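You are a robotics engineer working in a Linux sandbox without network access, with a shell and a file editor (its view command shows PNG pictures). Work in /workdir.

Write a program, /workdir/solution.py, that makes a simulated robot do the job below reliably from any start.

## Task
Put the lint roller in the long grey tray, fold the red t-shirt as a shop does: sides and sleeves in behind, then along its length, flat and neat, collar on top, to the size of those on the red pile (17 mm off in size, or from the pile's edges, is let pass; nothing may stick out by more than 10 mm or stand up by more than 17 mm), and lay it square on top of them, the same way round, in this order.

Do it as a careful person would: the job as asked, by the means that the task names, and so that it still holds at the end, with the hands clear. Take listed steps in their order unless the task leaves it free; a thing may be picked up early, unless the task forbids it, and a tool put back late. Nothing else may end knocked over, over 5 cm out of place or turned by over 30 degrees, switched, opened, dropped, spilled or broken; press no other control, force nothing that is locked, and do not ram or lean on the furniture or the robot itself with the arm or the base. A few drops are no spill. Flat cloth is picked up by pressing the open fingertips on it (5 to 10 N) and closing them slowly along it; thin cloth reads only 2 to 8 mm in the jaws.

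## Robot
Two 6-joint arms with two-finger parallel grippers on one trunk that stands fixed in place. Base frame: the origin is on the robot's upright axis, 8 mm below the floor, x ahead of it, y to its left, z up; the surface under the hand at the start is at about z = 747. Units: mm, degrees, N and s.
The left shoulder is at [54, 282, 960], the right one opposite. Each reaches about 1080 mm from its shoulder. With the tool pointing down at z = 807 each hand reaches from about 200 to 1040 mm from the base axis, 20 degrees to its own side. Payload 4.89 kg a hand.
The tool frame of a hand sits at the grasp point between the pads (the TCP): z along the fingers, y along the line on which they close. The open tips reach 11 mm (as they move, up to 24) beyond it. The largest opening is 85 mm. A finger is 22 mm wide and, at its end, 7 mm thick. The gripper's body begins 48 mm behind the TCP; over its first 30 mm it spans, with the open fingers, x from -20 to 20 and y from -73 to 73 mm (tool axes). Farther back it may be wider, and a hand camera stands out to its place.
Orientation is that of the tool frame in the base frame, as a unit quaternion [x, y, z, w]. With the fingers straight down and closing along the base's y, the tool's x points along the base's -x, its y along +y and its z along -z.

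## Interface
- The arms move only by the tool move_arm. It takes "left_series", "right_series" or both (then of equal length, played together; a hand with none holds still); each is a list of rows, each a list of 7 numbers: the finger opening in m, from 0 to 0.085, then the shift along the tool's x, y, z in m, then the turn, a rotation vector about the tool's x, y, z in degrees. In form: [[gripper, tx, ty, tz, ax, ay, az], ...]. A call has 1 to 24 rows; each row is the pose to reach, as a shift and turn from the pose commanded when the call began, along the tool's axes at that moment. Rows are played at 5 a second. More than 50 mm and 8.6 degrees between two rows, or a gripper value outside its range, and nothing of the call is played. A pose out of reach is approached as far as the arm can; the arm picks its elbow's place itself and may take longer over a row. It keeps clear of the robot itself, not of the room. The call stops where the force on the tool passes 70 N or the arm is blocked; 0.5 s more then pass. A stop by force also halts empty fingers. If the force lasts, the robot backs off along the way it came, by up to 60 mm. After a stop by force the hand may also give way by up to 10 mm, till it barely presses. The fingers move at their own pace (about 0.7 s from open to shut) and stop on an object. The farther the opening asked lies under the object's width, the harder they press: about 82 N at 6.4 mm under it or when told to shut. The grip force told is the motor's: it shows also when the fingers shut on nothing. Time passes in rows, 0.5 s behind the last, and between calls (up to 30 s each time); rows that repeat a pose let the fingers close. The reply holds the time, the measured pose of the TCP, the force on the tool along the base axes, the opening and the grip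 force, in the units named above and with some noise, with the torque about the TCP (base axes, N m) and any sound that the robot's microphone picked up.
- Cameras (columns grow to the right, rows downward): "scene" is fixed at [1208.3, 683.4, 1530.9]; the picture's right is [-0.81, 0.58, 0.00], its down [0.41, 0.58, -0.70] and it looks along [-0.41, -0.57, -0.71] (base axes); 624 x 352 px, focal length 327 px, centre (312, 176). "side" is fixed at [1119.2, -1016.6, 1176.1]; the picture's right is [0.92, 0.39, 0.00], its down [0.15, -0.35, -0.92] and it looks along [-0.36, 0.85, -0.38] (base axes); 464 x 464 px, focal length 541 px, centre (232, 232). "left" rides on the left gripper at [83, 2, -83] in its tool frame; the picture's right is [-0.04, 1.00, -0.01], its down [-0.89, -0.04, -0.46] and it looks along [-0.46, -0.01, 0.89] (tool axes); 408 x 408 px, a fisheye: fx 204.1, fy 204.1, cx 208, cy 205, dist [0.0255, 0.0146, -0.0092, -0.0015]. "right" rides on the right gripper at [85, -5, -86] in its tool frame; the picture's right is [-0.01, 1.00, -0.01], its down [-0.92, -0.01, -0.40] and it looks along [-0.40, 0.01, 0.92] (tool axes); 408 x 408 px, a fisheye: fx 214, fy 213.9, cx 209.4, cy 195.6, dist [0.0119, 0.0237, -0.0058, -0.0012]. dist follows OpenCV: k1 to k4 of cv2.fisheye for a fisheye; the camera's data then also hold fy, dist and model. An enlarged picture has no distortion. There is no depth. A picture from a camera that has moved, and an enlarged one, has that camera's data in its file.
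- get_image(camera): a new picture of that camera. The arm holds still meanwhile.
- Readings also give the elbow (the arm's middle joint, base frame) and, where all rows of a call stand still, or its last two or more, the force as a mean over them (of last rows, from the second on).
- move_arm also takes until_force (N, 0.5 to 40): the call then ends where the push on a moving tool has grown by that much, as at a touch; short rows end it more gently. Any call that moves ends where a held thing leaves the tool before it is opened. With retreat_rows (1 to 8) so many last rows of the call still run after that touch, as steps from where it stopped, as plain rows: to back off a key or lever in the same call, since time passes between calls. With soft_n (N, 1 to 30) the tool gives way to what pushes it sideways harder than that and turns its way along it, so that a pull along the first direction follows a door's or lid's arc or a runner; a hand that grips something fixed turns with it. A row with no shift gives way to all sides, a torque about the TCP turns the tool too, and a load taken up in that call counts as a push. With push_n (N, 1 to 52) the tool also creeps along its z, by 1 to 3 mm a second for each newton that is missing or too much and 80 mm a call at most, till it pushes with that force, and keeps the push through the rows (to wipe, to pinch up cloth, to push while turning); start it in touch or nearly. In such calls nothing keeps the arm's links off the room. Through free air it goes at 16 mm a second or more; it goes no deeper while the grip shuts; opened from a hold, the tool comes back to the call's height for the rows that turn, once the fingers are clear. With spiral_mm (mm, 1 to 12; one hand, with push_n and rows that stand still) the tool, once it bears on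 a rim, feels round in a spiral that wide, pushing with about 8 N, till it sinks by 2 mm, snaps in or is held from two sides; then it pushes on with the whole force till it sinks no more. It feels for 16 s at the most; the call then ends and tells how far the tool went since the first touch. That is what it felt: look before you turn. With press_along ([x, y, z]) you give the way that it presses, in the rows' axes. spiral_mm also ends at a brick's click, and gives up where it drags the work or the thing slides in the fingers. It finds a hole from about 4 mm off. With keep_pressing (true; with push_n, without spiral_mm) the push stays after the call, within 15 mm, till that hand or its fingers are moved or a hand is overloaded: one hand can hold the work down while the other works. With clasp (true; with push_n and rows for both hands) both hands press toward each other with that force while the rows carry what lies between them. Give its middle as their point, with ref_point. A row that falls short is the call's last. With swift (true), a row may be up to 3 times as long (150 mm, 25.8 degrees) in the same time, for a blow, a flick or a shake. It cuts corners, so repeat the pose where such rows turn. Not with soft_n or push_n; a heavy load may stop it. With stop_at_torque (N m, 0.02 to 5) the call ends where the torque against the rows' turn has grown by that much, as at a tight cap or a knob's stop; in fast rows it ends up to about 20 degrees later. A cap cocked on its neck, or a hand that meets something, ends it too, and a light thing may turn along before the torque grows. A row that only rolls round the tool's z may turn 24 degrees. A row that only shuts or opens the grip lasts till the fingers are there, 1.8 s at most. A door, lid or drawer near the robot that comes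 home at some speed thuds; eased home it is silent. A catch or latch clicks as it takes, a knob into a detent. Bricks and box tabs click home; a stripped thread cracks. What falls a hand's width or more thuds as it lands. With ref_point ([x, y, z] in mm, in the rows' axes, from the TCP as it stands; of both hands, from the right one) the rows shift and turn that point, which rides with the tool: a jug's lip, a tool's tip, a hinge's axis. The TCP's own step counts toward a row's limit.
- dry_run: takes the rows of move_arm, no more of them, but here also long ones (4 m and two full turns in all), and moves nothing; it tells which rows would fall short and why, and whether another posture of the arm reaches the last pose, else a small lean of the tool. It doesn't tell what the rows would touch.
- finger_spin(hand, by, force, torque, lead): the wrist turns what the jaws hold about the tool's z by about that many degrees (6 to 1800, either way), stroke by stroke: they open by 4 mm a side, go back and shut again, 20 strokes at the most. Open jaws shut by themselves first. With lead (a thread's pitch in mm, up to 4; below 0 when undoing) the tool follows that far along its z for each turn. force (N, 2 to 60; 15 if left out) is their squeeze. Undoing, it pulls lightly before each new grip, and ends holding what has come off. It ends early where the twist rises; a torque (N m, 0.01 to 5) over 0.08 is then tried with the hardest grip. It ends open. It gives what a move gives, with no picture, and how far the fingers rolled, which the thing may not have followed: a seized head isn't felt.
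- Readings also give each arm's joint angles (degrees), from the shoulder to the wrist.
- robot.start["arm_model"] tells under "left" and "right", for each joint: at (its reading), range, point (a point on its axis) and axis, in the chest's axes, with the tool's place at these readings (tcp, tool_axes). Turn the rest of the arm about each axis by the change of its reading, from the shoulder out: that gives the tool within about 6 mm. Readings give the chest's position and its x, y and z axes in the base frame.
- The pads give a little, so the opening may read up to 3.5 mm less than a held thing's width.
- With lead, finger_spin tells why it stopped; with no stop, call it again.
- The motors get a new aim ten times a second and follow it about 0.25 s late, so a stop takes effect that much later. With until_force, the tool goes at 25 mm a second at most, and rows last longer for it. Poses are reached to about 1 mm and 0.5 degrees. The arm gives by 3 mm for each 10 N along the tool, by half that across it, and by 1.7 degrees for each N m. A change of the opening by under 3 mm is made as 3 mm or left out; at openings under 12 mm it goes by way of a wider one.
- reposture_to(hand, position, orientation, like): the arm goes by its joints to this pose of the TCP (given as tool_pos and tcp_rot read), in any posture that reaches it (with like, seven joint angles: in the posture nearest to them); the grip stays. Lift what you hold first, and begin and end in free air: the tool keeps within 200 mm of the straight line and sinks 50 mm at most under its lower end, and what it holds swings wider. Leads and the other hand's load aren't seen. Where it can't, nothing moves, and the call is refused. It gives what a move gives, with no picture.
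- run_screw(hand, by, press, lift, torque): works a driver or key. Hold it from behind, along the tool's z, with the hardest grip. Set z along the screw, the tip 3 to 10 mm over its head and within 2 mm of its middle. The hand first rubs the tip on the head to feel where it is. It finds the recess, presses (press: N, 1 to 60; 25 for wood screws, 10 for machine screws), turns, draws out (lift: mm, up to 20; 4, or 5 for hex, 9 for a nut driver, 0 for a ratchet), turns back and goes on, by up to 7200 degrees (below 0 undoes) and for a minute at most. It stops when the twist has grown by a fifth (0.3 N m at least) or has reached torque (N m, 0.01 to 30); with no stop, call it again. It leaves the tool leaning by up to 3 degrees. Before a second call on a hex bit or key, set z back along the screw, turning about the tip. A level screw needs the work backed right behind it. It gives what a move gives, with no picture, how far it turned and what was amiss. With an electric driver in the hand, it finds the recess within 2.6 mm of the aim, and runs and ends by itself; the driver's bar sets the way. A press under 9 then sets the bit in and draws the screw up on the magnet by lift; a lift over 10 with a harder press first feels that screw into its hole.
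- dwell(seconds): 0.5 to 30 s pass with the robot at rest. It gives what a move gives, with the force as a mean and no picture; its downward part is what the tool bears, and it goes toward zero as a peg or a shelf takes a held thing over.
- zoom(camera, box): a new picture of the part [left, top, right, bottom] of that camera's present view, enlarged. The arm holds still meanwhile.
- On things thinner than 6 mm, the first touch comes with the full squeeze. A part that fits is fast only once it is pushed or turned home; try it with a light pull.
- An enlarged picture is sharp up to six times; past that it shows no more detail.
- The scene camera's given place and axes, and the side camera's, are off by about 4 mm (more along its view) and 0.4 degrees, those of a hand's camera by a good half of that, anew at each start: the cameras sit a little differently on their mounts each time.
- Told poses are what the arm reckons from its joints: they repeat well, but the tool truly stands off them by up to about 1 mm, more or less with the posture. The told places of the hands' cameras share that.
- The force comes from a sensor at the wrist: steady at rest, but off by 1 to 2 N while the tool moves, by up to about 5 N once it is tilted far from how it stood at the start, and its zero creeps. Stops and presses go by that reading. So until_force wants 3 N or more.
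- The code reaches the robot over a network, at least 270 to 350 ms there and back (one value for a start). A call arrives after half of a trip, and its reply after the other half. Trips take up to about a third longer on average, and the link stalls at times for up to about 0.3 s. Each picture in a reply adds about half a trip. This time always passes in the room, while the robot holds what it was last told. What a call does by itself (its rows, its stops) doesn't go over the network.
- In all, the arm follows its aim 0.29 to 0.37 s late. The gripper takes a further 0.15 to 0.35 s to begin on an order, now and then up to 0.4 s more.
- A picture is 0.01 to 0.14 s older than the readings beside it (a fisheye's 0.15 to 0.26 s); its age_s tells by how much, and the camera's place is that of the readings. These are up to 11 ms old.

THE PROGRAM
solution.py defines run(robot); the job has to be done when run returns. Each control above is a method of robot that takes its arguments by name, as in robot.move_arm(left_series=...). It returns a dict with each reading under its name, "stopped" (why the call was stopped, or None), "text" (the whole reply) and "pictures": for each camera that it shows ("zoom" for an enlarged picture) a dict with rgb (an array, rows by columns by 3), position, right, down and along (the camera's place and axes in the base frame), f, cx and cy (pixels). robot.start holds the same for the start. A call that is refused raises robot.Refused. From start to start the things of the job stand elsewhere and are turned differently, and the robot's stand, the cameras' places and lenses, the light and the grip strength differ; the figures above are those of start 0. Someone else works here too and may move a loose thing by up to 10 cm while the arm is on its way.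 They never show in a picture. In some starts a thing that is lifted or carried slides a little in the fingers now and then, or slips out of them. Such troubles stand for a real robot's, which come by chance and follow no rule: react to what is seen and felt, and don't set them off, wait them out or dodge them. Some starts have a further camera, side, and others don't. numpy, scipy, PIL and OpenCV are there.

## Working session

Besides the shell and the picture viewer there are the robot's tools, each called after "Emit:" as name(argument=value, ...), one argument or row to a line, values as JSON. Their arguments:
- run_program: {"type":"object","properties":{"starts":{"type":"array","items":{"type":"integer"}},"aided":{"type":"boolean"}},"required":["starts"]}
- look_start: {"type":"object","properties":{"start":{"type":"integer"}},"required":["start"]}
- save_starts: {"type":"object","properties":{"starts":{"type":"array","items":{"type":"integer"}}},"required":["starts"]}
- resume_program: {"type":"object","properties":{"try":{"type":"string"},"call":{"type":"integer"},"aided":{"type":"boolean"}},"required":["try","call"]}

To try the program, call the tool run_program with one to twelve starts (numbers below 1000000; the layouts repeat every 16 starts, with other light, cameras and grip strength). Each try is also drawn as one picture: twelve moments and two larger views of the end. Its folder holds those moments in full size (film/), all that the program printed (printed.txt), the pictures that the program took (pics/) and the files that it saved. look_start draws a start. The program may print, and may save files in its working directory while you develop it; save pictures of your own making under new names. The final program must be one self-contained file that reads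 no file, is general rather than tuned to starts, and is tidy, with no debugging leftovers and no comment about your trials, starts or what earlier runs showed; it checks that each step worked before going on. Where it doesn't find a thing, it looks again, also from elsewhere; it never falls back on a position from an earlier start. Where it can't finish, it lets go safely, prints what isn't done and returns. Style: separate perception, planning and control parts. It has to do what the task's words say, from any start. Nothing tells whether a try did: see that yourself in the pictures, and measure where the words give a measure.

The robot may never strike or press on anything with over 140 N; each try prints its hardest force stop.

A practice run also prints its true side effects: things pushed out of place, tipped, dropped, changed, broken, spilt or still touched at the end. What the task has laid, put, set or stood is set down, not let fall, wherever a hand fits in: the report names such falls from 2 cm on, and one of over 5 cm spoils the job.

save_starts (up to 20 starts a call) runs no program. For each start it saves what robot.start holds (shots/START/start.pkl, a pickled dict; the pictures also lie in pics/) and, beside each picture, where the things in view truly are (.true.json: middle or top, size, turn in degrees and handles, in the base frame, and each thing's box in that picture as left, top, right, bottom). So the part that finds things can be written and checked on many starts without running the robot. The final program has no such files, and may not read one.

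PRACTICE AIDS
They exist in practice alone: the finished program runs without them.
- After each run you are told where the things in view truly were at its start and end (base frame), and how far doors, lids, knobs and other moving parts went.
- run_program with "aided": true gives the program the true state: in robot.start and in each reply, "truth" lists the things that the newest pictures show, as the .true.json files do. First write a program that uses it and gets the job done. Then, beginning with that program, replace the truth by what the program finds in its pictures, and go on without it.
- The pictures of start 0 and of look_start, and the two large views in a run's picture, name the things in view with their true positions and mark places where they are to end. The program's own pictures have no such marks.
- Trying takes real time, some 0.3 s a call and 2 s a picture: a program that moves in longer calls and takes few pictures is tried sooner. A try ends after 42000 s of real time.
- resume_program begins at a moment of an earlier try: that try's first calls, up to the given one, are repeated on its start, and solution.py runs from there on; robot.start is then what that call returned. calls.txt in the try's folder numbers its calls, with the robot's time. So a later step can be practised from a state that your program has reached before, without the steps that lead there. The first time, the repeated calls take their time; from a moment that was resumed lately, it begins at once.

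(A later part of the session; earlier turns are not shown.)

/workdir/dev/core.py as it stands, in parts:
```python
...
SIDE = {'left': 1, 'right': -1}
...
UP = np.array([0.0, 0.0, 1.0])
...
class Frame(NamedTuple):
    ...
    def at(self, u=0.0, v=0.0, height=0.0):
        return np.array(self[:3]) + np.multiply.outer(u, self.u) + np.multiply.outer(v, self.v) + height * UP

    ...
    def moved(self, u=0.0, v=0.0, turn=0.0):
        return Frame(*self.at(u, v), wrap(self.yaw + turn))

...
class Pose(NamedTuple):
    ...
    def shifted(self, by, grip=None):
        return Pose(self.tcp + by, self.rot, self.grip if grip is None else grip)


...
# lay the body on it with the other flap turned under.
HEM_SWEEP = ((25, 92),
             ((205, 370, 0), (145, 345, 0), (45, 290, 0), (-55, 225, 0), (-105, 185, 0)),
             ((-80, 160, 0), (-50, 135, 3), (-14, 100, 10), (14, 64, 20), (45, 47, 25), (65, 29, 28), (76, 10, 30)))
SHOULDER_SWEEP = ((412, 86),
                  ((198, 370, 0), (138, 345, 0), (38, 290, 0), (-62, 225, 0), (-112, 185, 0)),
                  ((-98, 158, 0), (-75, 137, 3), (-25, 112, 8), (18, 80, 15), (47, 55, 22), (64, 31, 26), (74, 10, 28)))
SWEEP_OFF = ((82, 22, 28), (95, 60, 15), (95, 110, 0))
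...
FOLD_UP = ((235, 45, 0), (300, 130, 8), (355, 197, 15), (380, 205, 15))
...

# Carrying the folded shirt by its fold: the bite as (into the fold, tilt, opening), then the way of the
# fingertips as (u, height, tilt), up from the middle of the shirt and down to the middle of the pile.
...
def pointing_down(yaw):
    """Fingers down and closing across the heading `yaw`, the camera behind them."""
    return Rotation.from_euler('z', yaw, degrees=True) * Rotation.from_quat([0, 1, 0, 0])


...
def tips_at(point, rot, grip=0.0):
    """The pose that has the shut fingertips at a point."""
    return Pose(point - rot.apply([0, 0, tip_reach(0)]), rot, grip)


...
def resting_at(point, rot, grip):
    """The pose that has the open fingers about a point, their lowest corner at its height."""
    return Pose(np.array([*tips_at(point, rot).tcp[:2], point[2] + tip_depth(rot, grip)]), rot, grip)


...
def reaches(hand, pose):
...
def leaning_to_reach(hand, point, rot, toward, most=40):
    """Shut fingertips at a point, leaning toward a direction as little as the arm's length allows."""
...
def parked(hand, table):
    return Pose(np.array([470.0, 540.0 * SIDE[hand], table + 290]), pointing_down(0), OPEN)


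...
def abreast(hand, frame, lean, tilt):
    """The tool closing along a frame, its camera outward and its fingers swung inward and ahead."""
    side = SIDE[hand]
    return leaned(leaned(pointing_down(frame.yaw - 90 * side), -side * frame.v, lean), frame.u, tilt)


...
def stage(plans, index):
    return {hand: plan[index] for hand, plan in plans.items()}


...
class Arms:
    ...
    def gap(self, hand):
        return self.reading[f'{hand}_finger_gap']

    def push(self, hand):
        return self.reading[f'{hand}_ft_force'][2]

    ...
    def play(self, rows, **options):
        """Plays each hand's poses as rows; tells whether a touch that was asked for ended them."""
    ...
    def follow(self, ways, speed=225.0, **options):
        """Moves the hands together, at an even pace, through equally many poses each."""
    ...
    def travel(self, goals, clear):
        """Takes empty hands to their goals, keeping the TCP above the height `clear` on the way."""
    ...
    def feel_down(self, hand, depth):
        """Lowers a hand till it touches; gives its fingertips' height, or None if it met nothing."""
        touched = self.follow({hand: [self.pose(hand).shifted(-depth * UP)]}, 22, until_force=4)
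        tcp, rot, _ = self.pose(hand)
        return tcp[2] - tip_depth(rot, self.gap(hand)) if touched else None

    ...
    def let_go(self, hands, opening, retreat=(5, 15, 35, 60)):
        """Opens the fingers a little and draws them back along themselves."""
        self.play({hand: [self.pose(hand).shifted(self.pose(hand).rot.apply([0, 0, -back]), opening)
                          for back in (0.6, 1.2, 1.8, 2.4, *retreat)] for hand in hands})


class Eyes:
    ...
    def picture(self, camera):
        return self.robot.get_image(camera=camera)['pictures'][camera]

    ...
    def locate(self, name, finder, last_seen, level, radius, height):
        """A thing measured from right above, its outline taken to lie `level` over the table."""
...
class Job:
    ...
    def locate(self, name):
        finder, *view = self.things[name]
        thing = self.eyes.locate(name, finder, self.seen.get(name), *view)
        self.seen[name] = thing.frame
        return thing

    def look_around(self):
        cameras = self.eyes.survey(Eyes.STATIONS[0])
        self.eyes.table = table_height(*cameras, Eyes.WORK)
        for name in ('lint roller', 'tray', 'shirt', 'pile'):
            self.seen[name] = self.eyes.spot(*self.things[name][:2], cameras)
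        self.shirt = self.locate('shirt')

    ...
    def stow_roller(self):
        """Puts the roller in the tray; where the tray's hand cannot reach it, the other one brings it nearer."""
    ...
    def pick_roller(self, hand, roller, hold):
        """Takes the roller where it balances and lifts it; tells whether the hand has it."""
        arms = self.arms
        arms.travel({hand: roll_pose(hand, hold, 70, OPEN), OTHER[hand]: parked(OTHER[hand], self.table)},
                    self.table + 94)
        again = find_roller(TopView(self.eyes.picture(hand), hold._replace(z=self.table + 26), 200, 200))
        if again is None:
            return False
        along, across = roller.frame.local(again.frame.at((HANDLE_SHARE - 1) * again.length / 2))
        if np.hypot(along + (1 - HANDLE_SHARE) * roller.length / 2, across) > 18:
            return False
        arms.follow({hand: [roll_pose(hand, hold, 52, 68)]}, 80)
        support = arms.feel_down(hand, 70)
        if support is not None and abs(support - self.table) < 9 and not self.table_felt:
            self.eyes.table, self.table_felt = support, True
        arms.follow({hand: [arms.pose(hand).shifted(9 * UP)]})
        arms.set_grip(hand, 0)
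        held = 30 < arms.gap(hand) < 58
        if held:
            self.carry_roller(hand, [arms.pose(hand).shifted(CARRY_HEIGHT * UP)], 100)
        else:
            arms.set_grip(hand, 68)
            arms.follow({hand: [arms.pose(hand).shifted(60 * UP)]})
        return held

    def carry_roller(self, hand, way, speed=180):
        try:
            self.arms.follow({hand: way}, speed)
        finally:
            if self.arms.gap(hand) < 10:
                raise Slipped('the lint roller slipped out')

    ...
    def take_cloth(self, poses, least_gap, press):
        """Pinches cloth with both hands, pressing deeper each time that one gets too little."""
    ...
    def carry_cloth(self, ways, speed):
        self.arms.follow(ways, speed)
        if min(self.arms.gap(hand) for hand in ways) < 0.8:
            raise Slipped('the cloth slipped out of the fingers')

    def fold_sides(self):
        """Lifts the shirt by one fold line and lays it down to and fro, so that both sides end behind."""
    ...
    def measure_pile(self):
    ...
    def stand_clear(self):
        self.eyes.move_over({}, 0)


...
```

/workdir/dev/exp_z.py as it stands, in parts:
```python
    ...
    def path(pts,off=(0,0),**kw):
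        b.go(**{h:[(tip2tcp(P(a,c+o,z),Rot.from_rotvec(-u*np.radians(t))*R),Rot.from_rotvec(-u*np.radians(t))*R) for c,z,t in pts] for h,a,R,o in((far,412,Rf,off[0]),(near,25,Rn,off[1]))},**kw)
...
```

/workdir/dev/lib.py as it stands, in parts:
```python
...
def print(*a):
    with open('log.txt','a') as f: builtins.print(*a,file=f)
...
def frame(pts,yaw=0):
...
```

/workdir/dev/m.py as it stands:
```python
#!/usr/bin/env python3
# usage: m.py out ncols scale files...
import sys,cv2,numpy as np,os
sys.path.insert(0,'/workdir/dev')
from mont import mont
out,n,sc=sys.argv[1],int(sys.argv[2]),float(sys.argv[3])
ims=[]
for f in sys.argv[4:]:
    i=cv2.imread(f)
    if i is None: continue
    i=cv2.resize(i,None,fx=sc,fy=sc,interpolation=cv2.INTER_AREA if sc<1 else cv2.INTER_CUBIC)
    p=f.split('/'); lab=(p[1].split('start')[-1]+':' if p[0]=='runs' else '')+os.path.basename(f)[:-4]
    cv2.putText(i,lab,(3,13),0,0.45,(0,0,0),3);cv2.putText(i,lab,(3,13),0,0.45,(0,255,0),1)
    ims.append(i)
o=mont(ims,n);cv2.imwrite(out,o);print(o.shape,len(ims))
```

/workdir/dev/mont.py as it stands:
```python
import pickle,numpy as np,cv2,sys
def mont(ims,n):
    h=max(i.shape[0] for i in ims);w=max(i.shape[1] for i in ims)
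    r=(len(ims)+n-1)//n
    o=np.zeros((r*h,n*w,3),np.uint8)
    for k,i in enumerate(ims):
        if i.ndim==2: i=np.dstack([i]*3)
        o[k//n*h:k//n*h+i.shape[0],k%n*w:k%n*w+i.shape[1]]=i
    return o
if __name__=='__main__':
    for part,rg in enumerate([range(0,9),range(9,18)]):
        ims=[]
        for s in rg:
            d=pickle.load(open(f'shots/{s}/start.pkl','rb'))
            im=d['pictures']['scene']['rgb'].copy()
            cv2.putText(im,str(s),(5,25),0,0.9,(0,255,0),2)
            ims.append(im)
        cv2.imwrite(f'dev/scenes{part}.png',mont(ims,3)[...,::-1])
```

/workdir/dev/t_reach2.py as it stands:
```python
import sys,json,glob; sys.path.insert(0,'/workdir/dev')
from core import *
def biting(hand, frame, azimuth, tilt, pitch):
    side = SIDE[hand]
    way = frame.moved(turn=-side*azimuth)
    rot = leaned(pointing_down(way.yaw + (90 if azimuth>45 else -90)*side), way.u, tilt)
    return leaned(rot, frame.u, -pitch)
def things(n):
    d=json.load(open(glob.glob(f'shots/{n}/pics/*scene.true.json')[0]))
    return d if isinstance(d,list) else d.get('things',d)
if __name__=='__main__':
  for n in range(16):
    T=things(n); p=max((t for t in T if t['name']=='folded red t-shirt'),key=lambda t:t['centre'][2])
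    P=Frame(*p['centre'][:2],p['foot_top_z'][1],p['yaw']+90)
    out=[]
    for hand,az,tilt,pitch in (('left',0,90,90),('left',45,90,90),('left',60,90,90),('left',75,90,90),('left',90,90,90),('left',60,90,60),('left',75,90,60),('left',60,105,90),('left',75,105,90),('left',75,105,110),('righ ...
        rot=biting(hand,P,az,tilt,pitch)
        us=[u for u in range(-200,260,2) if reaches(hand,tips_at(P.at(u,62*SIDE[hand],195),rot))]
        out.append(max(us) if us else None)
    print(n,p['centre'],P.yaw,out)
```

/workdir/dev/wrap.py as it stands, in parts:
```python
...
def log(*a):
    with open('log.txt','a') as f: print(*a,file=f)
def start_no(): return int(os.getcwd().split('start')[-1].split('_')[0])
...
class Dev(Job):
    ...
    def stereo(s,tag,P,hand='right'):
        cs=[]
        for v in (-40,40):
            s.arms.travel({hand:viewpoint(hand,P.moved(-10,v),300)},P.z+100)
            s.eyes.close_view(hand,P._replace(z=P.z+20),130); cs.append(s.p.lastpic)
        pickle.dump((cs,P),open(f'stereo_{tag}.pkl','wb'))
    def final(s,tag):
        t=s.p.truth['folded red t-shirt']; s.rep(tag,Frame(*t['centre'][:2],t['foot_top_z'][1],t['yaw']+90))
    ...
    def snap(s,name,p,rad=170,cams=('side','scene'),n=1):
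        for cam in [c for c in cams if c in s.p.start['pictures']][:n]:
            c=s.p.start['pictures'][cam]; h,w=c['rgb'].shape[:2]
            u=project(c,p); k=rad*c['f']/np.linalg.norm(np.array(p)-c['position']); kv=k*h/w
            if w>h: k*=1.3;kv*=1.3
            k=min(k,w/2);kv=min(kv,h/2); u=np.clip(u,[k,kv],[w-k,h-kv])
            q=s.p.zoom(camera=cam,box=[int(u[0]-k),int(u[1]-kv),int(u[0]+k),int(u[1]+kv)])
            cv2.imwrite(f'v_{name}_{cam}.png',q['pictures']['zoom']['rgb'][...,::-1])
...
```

```bash
cd /workdir; grep -v '^ *\(File\|\^\|~\)' runs/014_start249/log.txt | cut -c1-130 | head -20; tail -n 18 runs/014_start249/moves.txt | cut -c1-170; grep -B4 -m1 'g2.8' runs/014_start240/moves.txt | cut -c1-170; tail -n 8 runs/014_start246/moves.txt | cut -c1-150
```

```text
VAR A
[11] #5 rt24 shirt [749.5, -2.5, 752.0, -1.0] true [766.0, -12.0, 742.0] None
[16] #8 rt33 tray [844.1, -423.2, 752.0, -103.0] 252 94 true [847.0, -425.0, 751.0] -103.0
[22] #10 rt39 lint roller [708.2, 383.8, 752.0, -132.3] 196 23 true [704.0, 385.0, 760.0] 137.0
[42] #22 rt64 lint roller [790.6, 422.2, 752.0, -132.9] 198 24 true [787.0, 423.0, 760.0] 137.0
[68] #35 rt96 lint roller [644.3, 219.8, 752.0, 179.0] 195 24 true [638.0, 223.0, 760.0] 89.0
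[108] #52 rt151 lint roller [843.7, -419.3, 752.0, 77.4] 204 27 true [846.0, -418.0, 764.0] -13.0
[111] #55 rt156 tray [846.8, -422.3, 752.0, -103.0] 256 90 true [847.0, -425.0, 751.0] -103.0
table felt 752.0
[116] #58 rt162 pile [579.8, -357.3, 752.0, -1.5] 211 173 true [583.0, -360.0, 790.0] -93.0
[125] #63 rt177 pile [579.8, -356.9, 752.0, -1.6] 212 173 true [583.0, -360.0, 790.0] -93.0
[130] #65 rt182 shirt [749.5, -2.7, 752.0, -1.2] true [766.0, -12.0, 742.0] None
 pinch {'left': 0.0, 'right': 0.0}
 pinch {'left': 0.0, 'right': 0.0}
 pinch {'left': 0.0, 'right': 0.0}
Traceback (most recent call last):
74 [150] rt290 l:[579.0, -89.0, 775.5] g0.0 F[-0.3, -0.5, 0.1] r:[918.8, -86.5, 776.9] g0.0 F[0.6, 0.9, -0.1]  
75 [154] rt325 l:[566.5, -88.4, 834.3] g29.9 F[-0.3, -0.7, -0.3] r:[892.1, -86.1, 831.1] g29.9 F[0.3, 0.8, 0.1]  
76 [156] rt333 l:[578.4, -88.8, 828.7] g29.9 F[-0.3, 0.0, 0.1] r:[918.9, -86.9, 829.2] g29.9 F[0.4, 0.9, -0.3]  
77 [158] rt340 l:[579.1, -88.5, 790.9] g29.9 F[-0.5, -0.3, -0.3] r:[918.8, -86.3, 791.1] g29.9 F[-0.1, 0.8, -0.2]  
78 [160] rt355 l:[578.9, -88.3, 777.8] g29.9 F[-0.1, -0.1, 0.0] r:[919.0, -86.3, 778.4] g29.9 F[0.0, 0.8, 0.1]  
79 [161] rt371 l:[578.0, -89.4, 775.9] g29.9 F[-0.3, -0.3, 0.1] r:[918.9, -86.1, 776.0] g29.9 F[0.2, 0.7, 0.4]  
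80 [162] rt388 l:[579.0, -87.9, 774.8] g29.9 F[-0.3, -0.5, 0.1] r:[919.4, -87.0, 774.8] g29.9 F[-0.1, 0.5, 0.4]  
81 [164] rt406 l:[579.0, -89.6, 772.8] g29.9 F[-0.4, -0.7, 0.0] r:[918.9, -85.8, 773.9] g29.9 F[-0.3, 0.6, 0.0]  
82 [166] rt435 l:[579.2, -89.6, 773.9] g0.0 F[-0.6, -0.7, 0.3] r:[918.6, -85.9, 776.1] g0.0 F[0.2, 1.1, -0.4]  
83 [169] rt468 l:[566.4, -88.9, 832.8] g29.9 F[-0.4, -0.7, -0.5] r:[892.4, -86.4, 828.5] g29.9 F[0.4, 1.2, -0.7]  
84 [170] rt478 l:[579.3, -88.8, 829.2] g29.9 F[-0.5, -0.6, 0.2] r:[918.8, -86.2, 830.0] g29.9 F[-0.6, 1.1, 0.0]  
85 [171] rt479 l:[578.2, -88.5, 790.8] g29.9 F[-0.7, -0.3, 0.2] r:[919.7, -86.3, 791.9] g29.9 F[0.2, 1.1, -0.2]  
86 [173] rt494 l:[578.9, -89.4, 775.9] g29.9 F[-0.6, -0.7, -0.3] r:[918.4, -86.2, 776.4] g29.9 F[-0.2, 1.1, 0.3]  
87 [174] rt509 l:[579.0, -87.4, 774.9] g29.9 F[-0.4, -1.0, -0.1] r:[919.2, -87.2, 775.5] g29.9 F[0.3, 1.3, 0.0]  
88 [176] rt525 l:[579.0, -89.1, 773.1] g29.9 F[-0.3, -0.3, 0.0] r:[918.4, -86.4, 774.5] g29.9 F[0.4, 0.9, 0.1]  
89 [178] rt550 l:[578.7, -89.2, 772.2] g29.9 F[-0.3, -0.7, -0.1] r:[919.7, -86.5, 771.7] g29.9 F[0.5, 1.3, 0.1]  
90 [180] rt578 l:[578.9, -89.2, 773.5] g0.0 F[-0.4, -0.6, 0.2] r:[918.9, -87.2, 773.2] g0.0 F[-0.2, 0.9, -0.3]  
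91 [183] rt616 l:[566.3, -88.7, 832.1] g29.9 F[0.0, -0.7, 0.0] r:[892.8, -86.8, 827.5] g29.9 F[0.6, 0.8, -0.4]  
76 [163] rt226 l:[469.8, 539.7, 1037.7] g85.0 F[0.1, -0.3, -0.8] r:[470.5, -540.4, 1036.1] g85.0 F[0.6, -0.9, -1.1]  
78 [168] rt233 l:[945.5, 56.9, 827.0] g30.1 F[1.0, -0.1, -0.8] r:[576.3, 54.3, 823.7] g29.7 F[-0.8, -0.9, 0.1]  
79 [170] rt234 l:[947.2, 57.5, 786.1] g30.1 F[0.9, 0.1, -1.2] r:[572.9, 54.1, 784.8] g29.7 F[0.9, -0.1, 0.0]  
80 [171] rt254 l:[946.1, 58.1, 775.7] g30.1 F[1.5, 0.0, 1.4] r:[573.6, 54.7, 773.9] g29.7 F[-0.5, -0.9, 4.0]  
81 [178] rt409 l:[945.9, 57.8, 776.2] g2.8 F[0.9, 0.4, 1.5] r:[573.5, 54.7, 774.6] g2.8 F[0.7, -0.3, 2.5]  
109 [218] rt1063 l:[848.2, 98.4, 778.8] g5.5 F[0.2, -0.4, -0.2] r:[845.1, -61.3, 777.5] g5.2 F[-0.6, -0.2, 0.5]  
110 [219] rt1088 l:[873.1, 97.4, 761.1] g5.5 F[-2.4, -0.2, 14.5] r:[867.8, -62.1, 761.4] g5.2 F[-3.2, -0.2, 16.9]  
111 [221] rt1116 l:[871.1, 97.2, 777.6] g5.5 F[0.3, -0.3, 0.0] r:[867.2, -62.0, 777.4] g5.2 F[-0.1, 0.2, 0.5]  
112 [222] rt1143 l:[895.1, 98.2, 759.7] g5.5 F[-1.6, -0.1, 12.9] r:[890.7, -62.5, 760.9] g5.2 F[-2.6, -0.2, 16.0]  
113 [224] rt1175 l:[893.3, 96.7, 778.4] g5.5 F[0.5, -0.1, -0.6] r:[889.4, -62.8, 776.9] g5.2 F[-0.6, 0.5, 0.6]  
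114 [225] rt1196 l:[916.4, 96.3, 760.0] g5.5 F[-1.7, 0.7, 11.7] r:[912.3, -63.0, 761.5] g5.2 F[-2.0, 0.7, 14.8]  
115 [227] rt1223 l:[915.6, 96.6, 778.9] g5.5 F[0.3, -0.2, -0.5] r:[910.8, -62.7, 777.2] g5.2 F[-0.6, 0.4, 1.3]  
116 [228] rt1224 l:[936.6, 96.5, 785.3] g5.5 F[0.6, -0.3, -0.8] r:[928.3, -64.5, 785.1] g5.2 F[0.0, 0.9, 0.1]  ['right hand out of reach, approached a
```

```bash
cd /workdir; python3 dev/m.py dev/b.png 4 0.75 runs/014_start{247,248,254}/v_{bite,hang,down,end}_*.png
```

```text
(1044, 1392, 3) 12
```

View /workdir/dev/b.png

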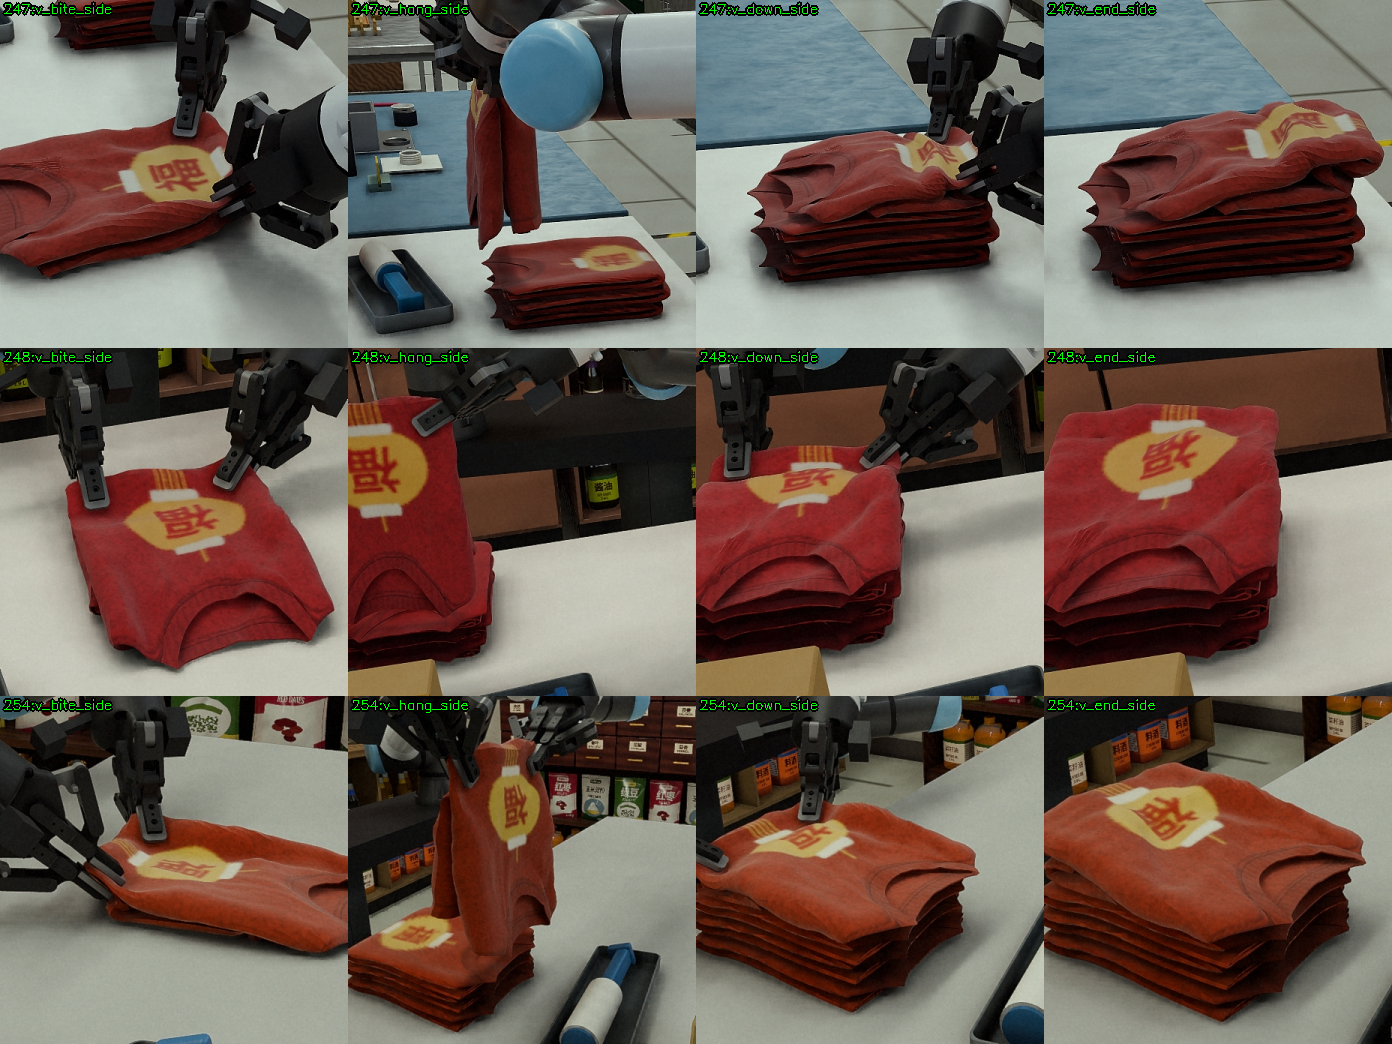

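```bash
cd /workdir; ls runs/014_start246/film | tr '\n' ' '; grep -E "strip" runs/014_start246/log.txt | cut -c1-200; for s in 247 248 254 251; do grep -E " (hang|down|END) own" runs/014_start$s/log.txt | sed 's/, /,/g' | cut -c1-220; done; python3 dev/st.py 8 runs/014_start{240,242,245,252}/stereo_k.pkl runs/014_*/stereo_p.pkl
```

```text
00_0s.png 01_21s.png 02_33s.png 03_50s.png 04_75s.png 05_87s.png 06_106s.png 07_122s.png 08_147s.png 09_177s.png 10_199s.png 11_228s.png [193] #92 rt816 strip [759.8, 17.3, 733.4, -1.5] 431 166
   strip own [[-225, 24, 2], [-215, -12, 2], [120, 75, 1], [107, -69, 7]] neck [210, -1, 2] mid [10, -2, 7] top 23 corn [[-219, 82], [-216, -91], [209, -80], [203, 79]]
   hang own [[71,26,56],[71,-17,54],[86,60,119],[96,-57,115]] neck [107,5,49] mid [86,3,162] top 264 corn [[114,91],[61,88],[55,-74],[114,-84]]
   down own [[30,33,5],[31,-16,3],[-13,60,18],[5,-53,18]] neck [73,4,3] mid [-44,5,15] top 36 corn [[64,92],[-109,79],[-110,-73],[65,-85]]
   END own [[30,32,3],[30,-17,2],[-14,59,16],[6,-55,18]] neck [73,4,2] mid [-48,2,18] top 44 corn [[62,93],[-124,81],[-126,-79],[67,-86]]
   hang own [[96,23,69],[85,-38,53],[114,45,99],[91,-52,101]] neck [129,8,38] mid [98,3,156] top 261 corn [[84,91],[66,-82],[137,-86],[149,85]]
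   down own [[22,17,2],[29,-47,5],[31,46,6],[3,-47,12]] neck [104,9,3] mid [-32,5,15] top 42 corn [[-103,89],[-105,-82],[93,-88],[100,90]]
   END own [[21,16,1],[28,-47,5],[30,45,5],[3,-48,11]] neck [102,9,2] mid [-34,3,17] top 49 corn [[-115,87],[-115,-81],[92,-90],[97,90]]
   hang own [[75,40,66],[72,-36,73],[79,28,106],[100,-50,103]] neck [116,2,36] mid [89,1,158] top 264 corn [[119,92],[57,89],[54,-84],[127,-97]]
   down own [[20,40,5],[2,-51,8],[-6,19,5],[26,-42,15]] neck [103,4,5] mid [-34,3,16] top 41 corn [[96,95],[-102,88],[-109,-81],[89,-96]]
   END own [[21,42,2],[3,-50,4],[-4,20,1],[28,-41,9]] neck [102,6,1] mid [-34,5,16] top 45 corn [[96,97],[-111,93],[-113,-83],[83,-100]]
   hang own [[105,59,32],[105,-37,39],[93,20,79],[129,-40,103]] neck [146,-13,52] mid [110,-4,150] top 246 corn [[162,77],[66,92],[80,-88],[174,-100]]
   down own [[95,70,12],[82,-44,14],[48,20,5],[52,-36,16]] neck [103,-13,4] mid [-7,-4,13] top 42 corn [[-89,82],[-94,-87],[87,-108],[82,102]]
   END own [[89,72,12],[79,-42,10],[42,21,5],[48,-35,15]] neck [100,-10,2] mid [-13,-4,14] top 43 corn [[-109,75],[-110,-86],[85,-105],[76,103]]
```

View /workdir/dev/a.png

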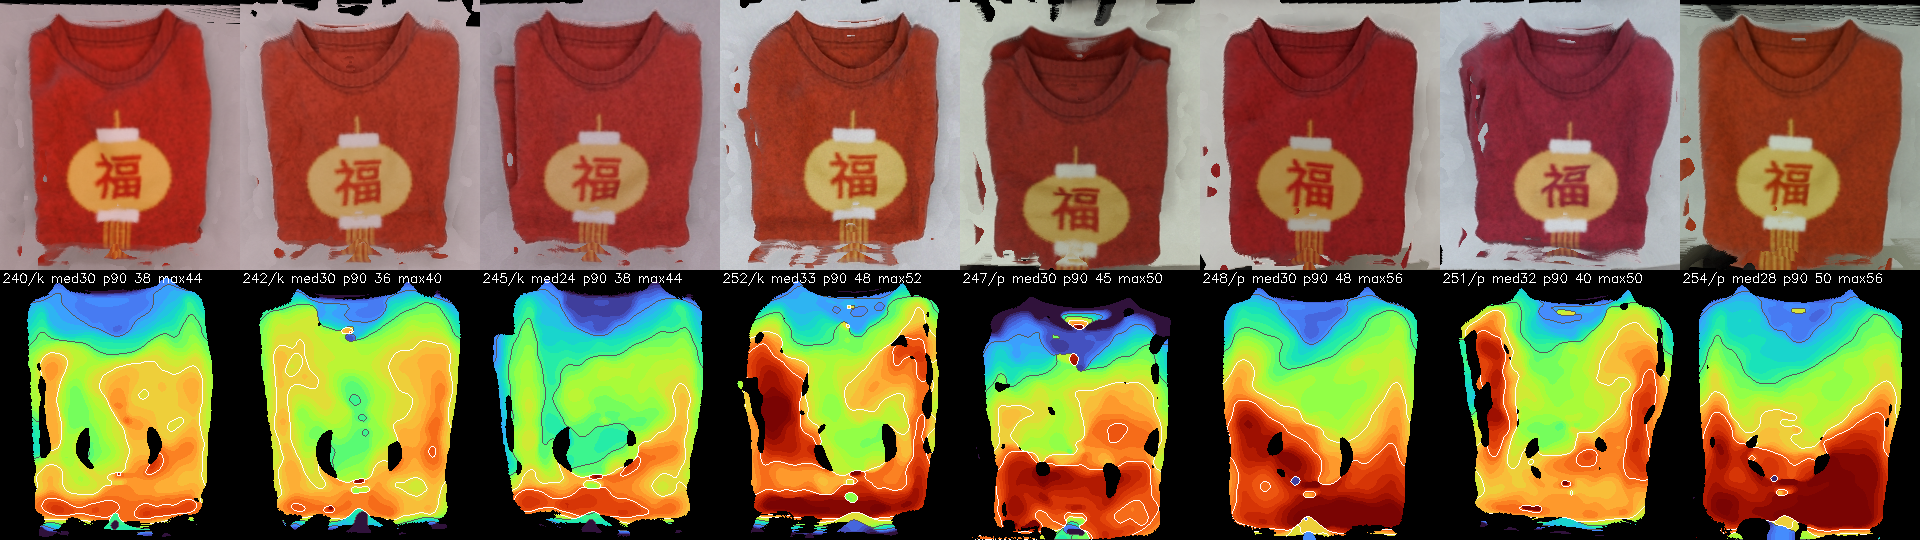

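```bash
cd /workdir; python3 -c "
import cv2
i=cv2.imread('runs/014_start246/film.png'); print(i.shape); h=i.shape[0]
cv2.imwrite('dev/b.png',i[int(h*0.55):])"
```

```text
(1000, 1280, 3)
```

View /workdir/dev/b.png

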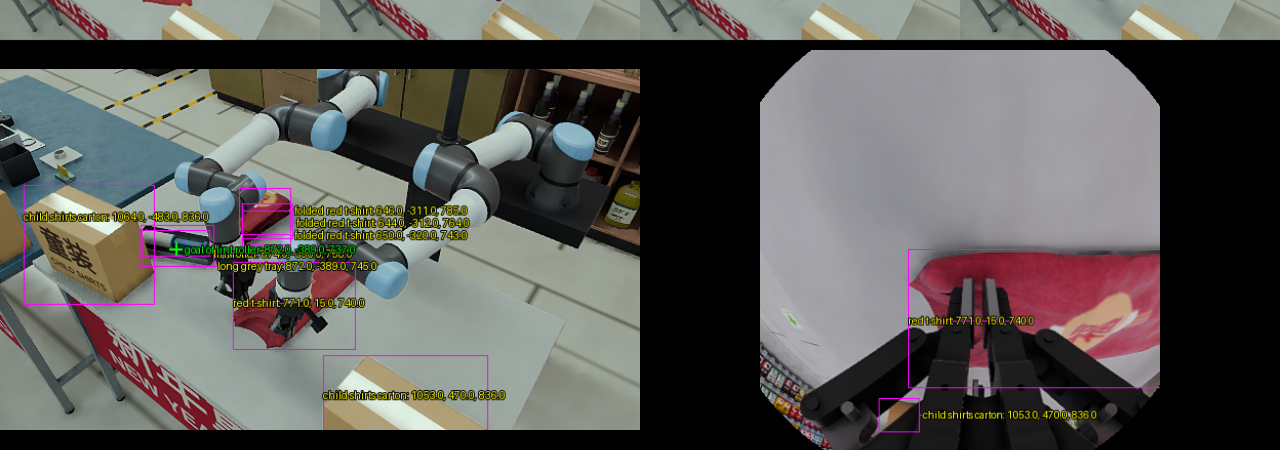

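```bash
cd /workdir; python3 - <<'E'
s=open('dev/core.py').read()
def rep(a,b):
    global s
    assert s.count(a)==1,(s.count(a),a)
    s=s.replace(a,b)
rep('''        if support is not None and abs(support - self.table) < 9 and not self.table_felt:
            self.eyes.table, self.table_felt = support, True
''','')
rep('''        if held:
            self.carry_roller(''','''        if held and support is not None and not self.table_felt:
            self.eyes.table, self.table_felt = support, True
        if held:
            self.carry_roller(''')
rep("support = arms.feel_down(hand, 70)","support = arms.feel_down(hand, 80)")
rep('''HEM_SWEEP = ((25, 92),
             ((205, 370, 0), (145, 345, 0), (45, 290, 0), (-55, 225, 0), (-105, 185, 0)),
             ((-80, 160, 0), (-50, 135, 3), (-14, 100, 10),''','''HEM_SWEEP = ((25, 89),
             ((211, 370, 0), (151, 345, 0), (51, 290, 0), (-49, 225, 0), (-99, 185, 0)),
             ((-75, 160, 0), (-47, 135, 3), (-13, 100, 10),''')
rep('''SHOULDER_SWEEP = ((412, 86),
                  ((198, 370, 0), (138, 345, 0), (38, 290, 0), (-62, 225, 0), (-112, 185, 0)),
                  ((-98, 158, 0), (-75, 137, 3), (-25, 112, 8),''','''SHOULDER_SWEEP = ((412, 83),
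                  ((204, 370, 0), (144, 345, 0), (44, 290, 0), (-56, 225, 0), (-106, 185, 0)),
                  ((-93, 158, 0), (-72, 137, 3), (-24, 112, 8),''')
open('dev/core.py','w').write(s)
E
cat > solution.py <<'E'
import sys; sys.path.insert(0,'/workdir/dev')
from wrap import *
from t_reach2 import biting
# edge pinch, opening, spread ; az right, pitch
VAR={240:(1,75,0,60,30),242:(1,75,5,30,30),245:(1,75,0,30,70),253:(1,75,5,60,70),247:(0,75,5,30,30),248:(1,50,5,60,30),
     252:(0,75,5,60,70),254:(1,50,5,30,70),244:(1,75,5,60,30),246:(1,75,0,60,70),249:(0,75,5,30,70),251:(1,50,5,30,30)}
@guarded
def run(robot):
    N=start_no(); edge,opening,spread,azr,pitch=var=VAR[N]; log('VAR',var)
    j=Dev(robot); A=j.arms; j.look_around(); j.stow_roller(); log('table felt',j.table)
    j.measure_pile(); pile=j.pile; P=pile.frame
    j.fold_sides(); j.pile=pile
    near=lambda K:'left' if K.y>0 else 'right'
    hem=j.strip.frame._replace(z=j.table+2).moved(-j.strip.length/2); w=j.strip.width/2-18 if edge else 56
    k=(208-opening/2)/183
    def W(steps):
        return {h:[leaning_to_reach(h,hem.at(u,s*(w+spread),z),abreast(h,hem,10,t),hem.u) for u,z,t in steps] for h,s in SIDE.items()}
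    j.take_cloth({h:resting_at(hem.at(208,s*w,1),abreast(h,hem,10,0),opening) for h,s in SIDE.items()},3,1)
    j.carry_cloth(W([(u,z*k,t) for u,z,t in FOLD_UP]),150); j.snap('up',hem.at(380,0,100),170); j.rep('up',hem.moved(380))
    j.carry_cloth(W([(305,192*k,15),(240,165*k,15),(178,105*k,20),(148,48*k,32),(135,17,42)]),130); log(' gaps',[A.gap(h) for h in SIDE])
    A.let_go(SIDE,30); j.seen['folded shirt']=j.strip.frame; j.packet=j.locate('folded shirt'); K=j.packet.frame
    j.stereo('k',K,near(K))
    az={'left':60,'right':azr}; plans={}; ahead={}; w=np.median(j.packet.widths[:6])/2-29
    t0=92-25+0.7*(pitch-25)
    for h,s in SIDE.items():
        def way(F,steps):
            out=[]
            for u,z,tau,ph in steps:
                u0=u
                while not reaches(h,p:=tips_at(F.at(u,w*s,z),biting(h,F,az[h],tau,ph))):
                    if ph>25: ph-=3
                    else: u-=2
                out.append(p)
                if u!=u0: log('   clipped',h,u0,u,z,tau,ph)
            return out
        ahead[h]=K.moved(turn=-s*az[h]).u; p=pitch
        plans[h]=(resting_at(K.at(30-j.packet.length/2,w*s,.5),biting(h,K,az[h],50,0),50),
            way(K,((-75,50,60,10),(-45,110,75,p*.6),(10,170,85,p*.9),(40,215,90,p),(40,P.z-K.z+230,90,p))),way(P,((t0+28,225,90,p),)),
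            way(P,((t0+25,192,90,p),(t0,172,90,p),(t0/2,158,90,p),(5,133,88,p*.9),(-42,88,80,p*.6),(-72,42,70,p*.3),(-84,13,60,3))))
    st=stage(plans,0); j.stand_clear()
    A.travel({h:p.shifted(45*UP-20*ahead[h]) for h,p in st.items()},j.table+80)
    A.follow({h:[p.shifted(12*UP-20*ahead[h]),p.shifted(-20*ahead[h]),p] for h,p in st.items()},60)
    A.play({h:[p.shifted(k*ahead[h],0) for k in (.5,1,1.5)] for h,p in st.items()})
    log(' bite',[A.gap(h) for h in SIDE],[A.push(h) for h in SIDE]); j.snap('bite',K.at(-50,0,20),150)
    j.carry_cloth(stage(plans,1),150); j.carry_cloth(stage(plans,2),180)
    j.snap('hang',P.at(60,0,110),220); j.rep('hang',P)
    j.carry_cloth(stage(plans,3),120); log(' gaps',[A.gap(h) for h in SIDE])
    j.snap('down',P.at(0,0,10),170); j.rep('down',P)
    A.let_go(SIDE,30); A.travel({'left':parked('left',j.table)},j.table+170)
    j.seen['stack']=P; j.locate('stack'); j.final('END'); j.stereo('p',P); j.snap('end',P.at(),150)
    R=pointing_down(P.yaw)
    A.travel({'right':resting_at(P.at(-92,42,62),R,52)},P.z+90)
    for us in ((-92,-62),(-15,30)):
        rows=[resting_at(P.at(u,v,z),R,52) for u,vs in zip(us,((42,-42),(-42,42))) for v in vs for z in (58,12,58)]
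        A.follow({'right':rows},170); j.eyes.picture('right'); j.final('PAT')
    j.locate('stack'); j.stereo('q',P); j.snap('pat',P.at(),150)
E
python3 -c "
import sys; sys.path.insert(0,'dev'); import solution"
```

```text
(no output)
```

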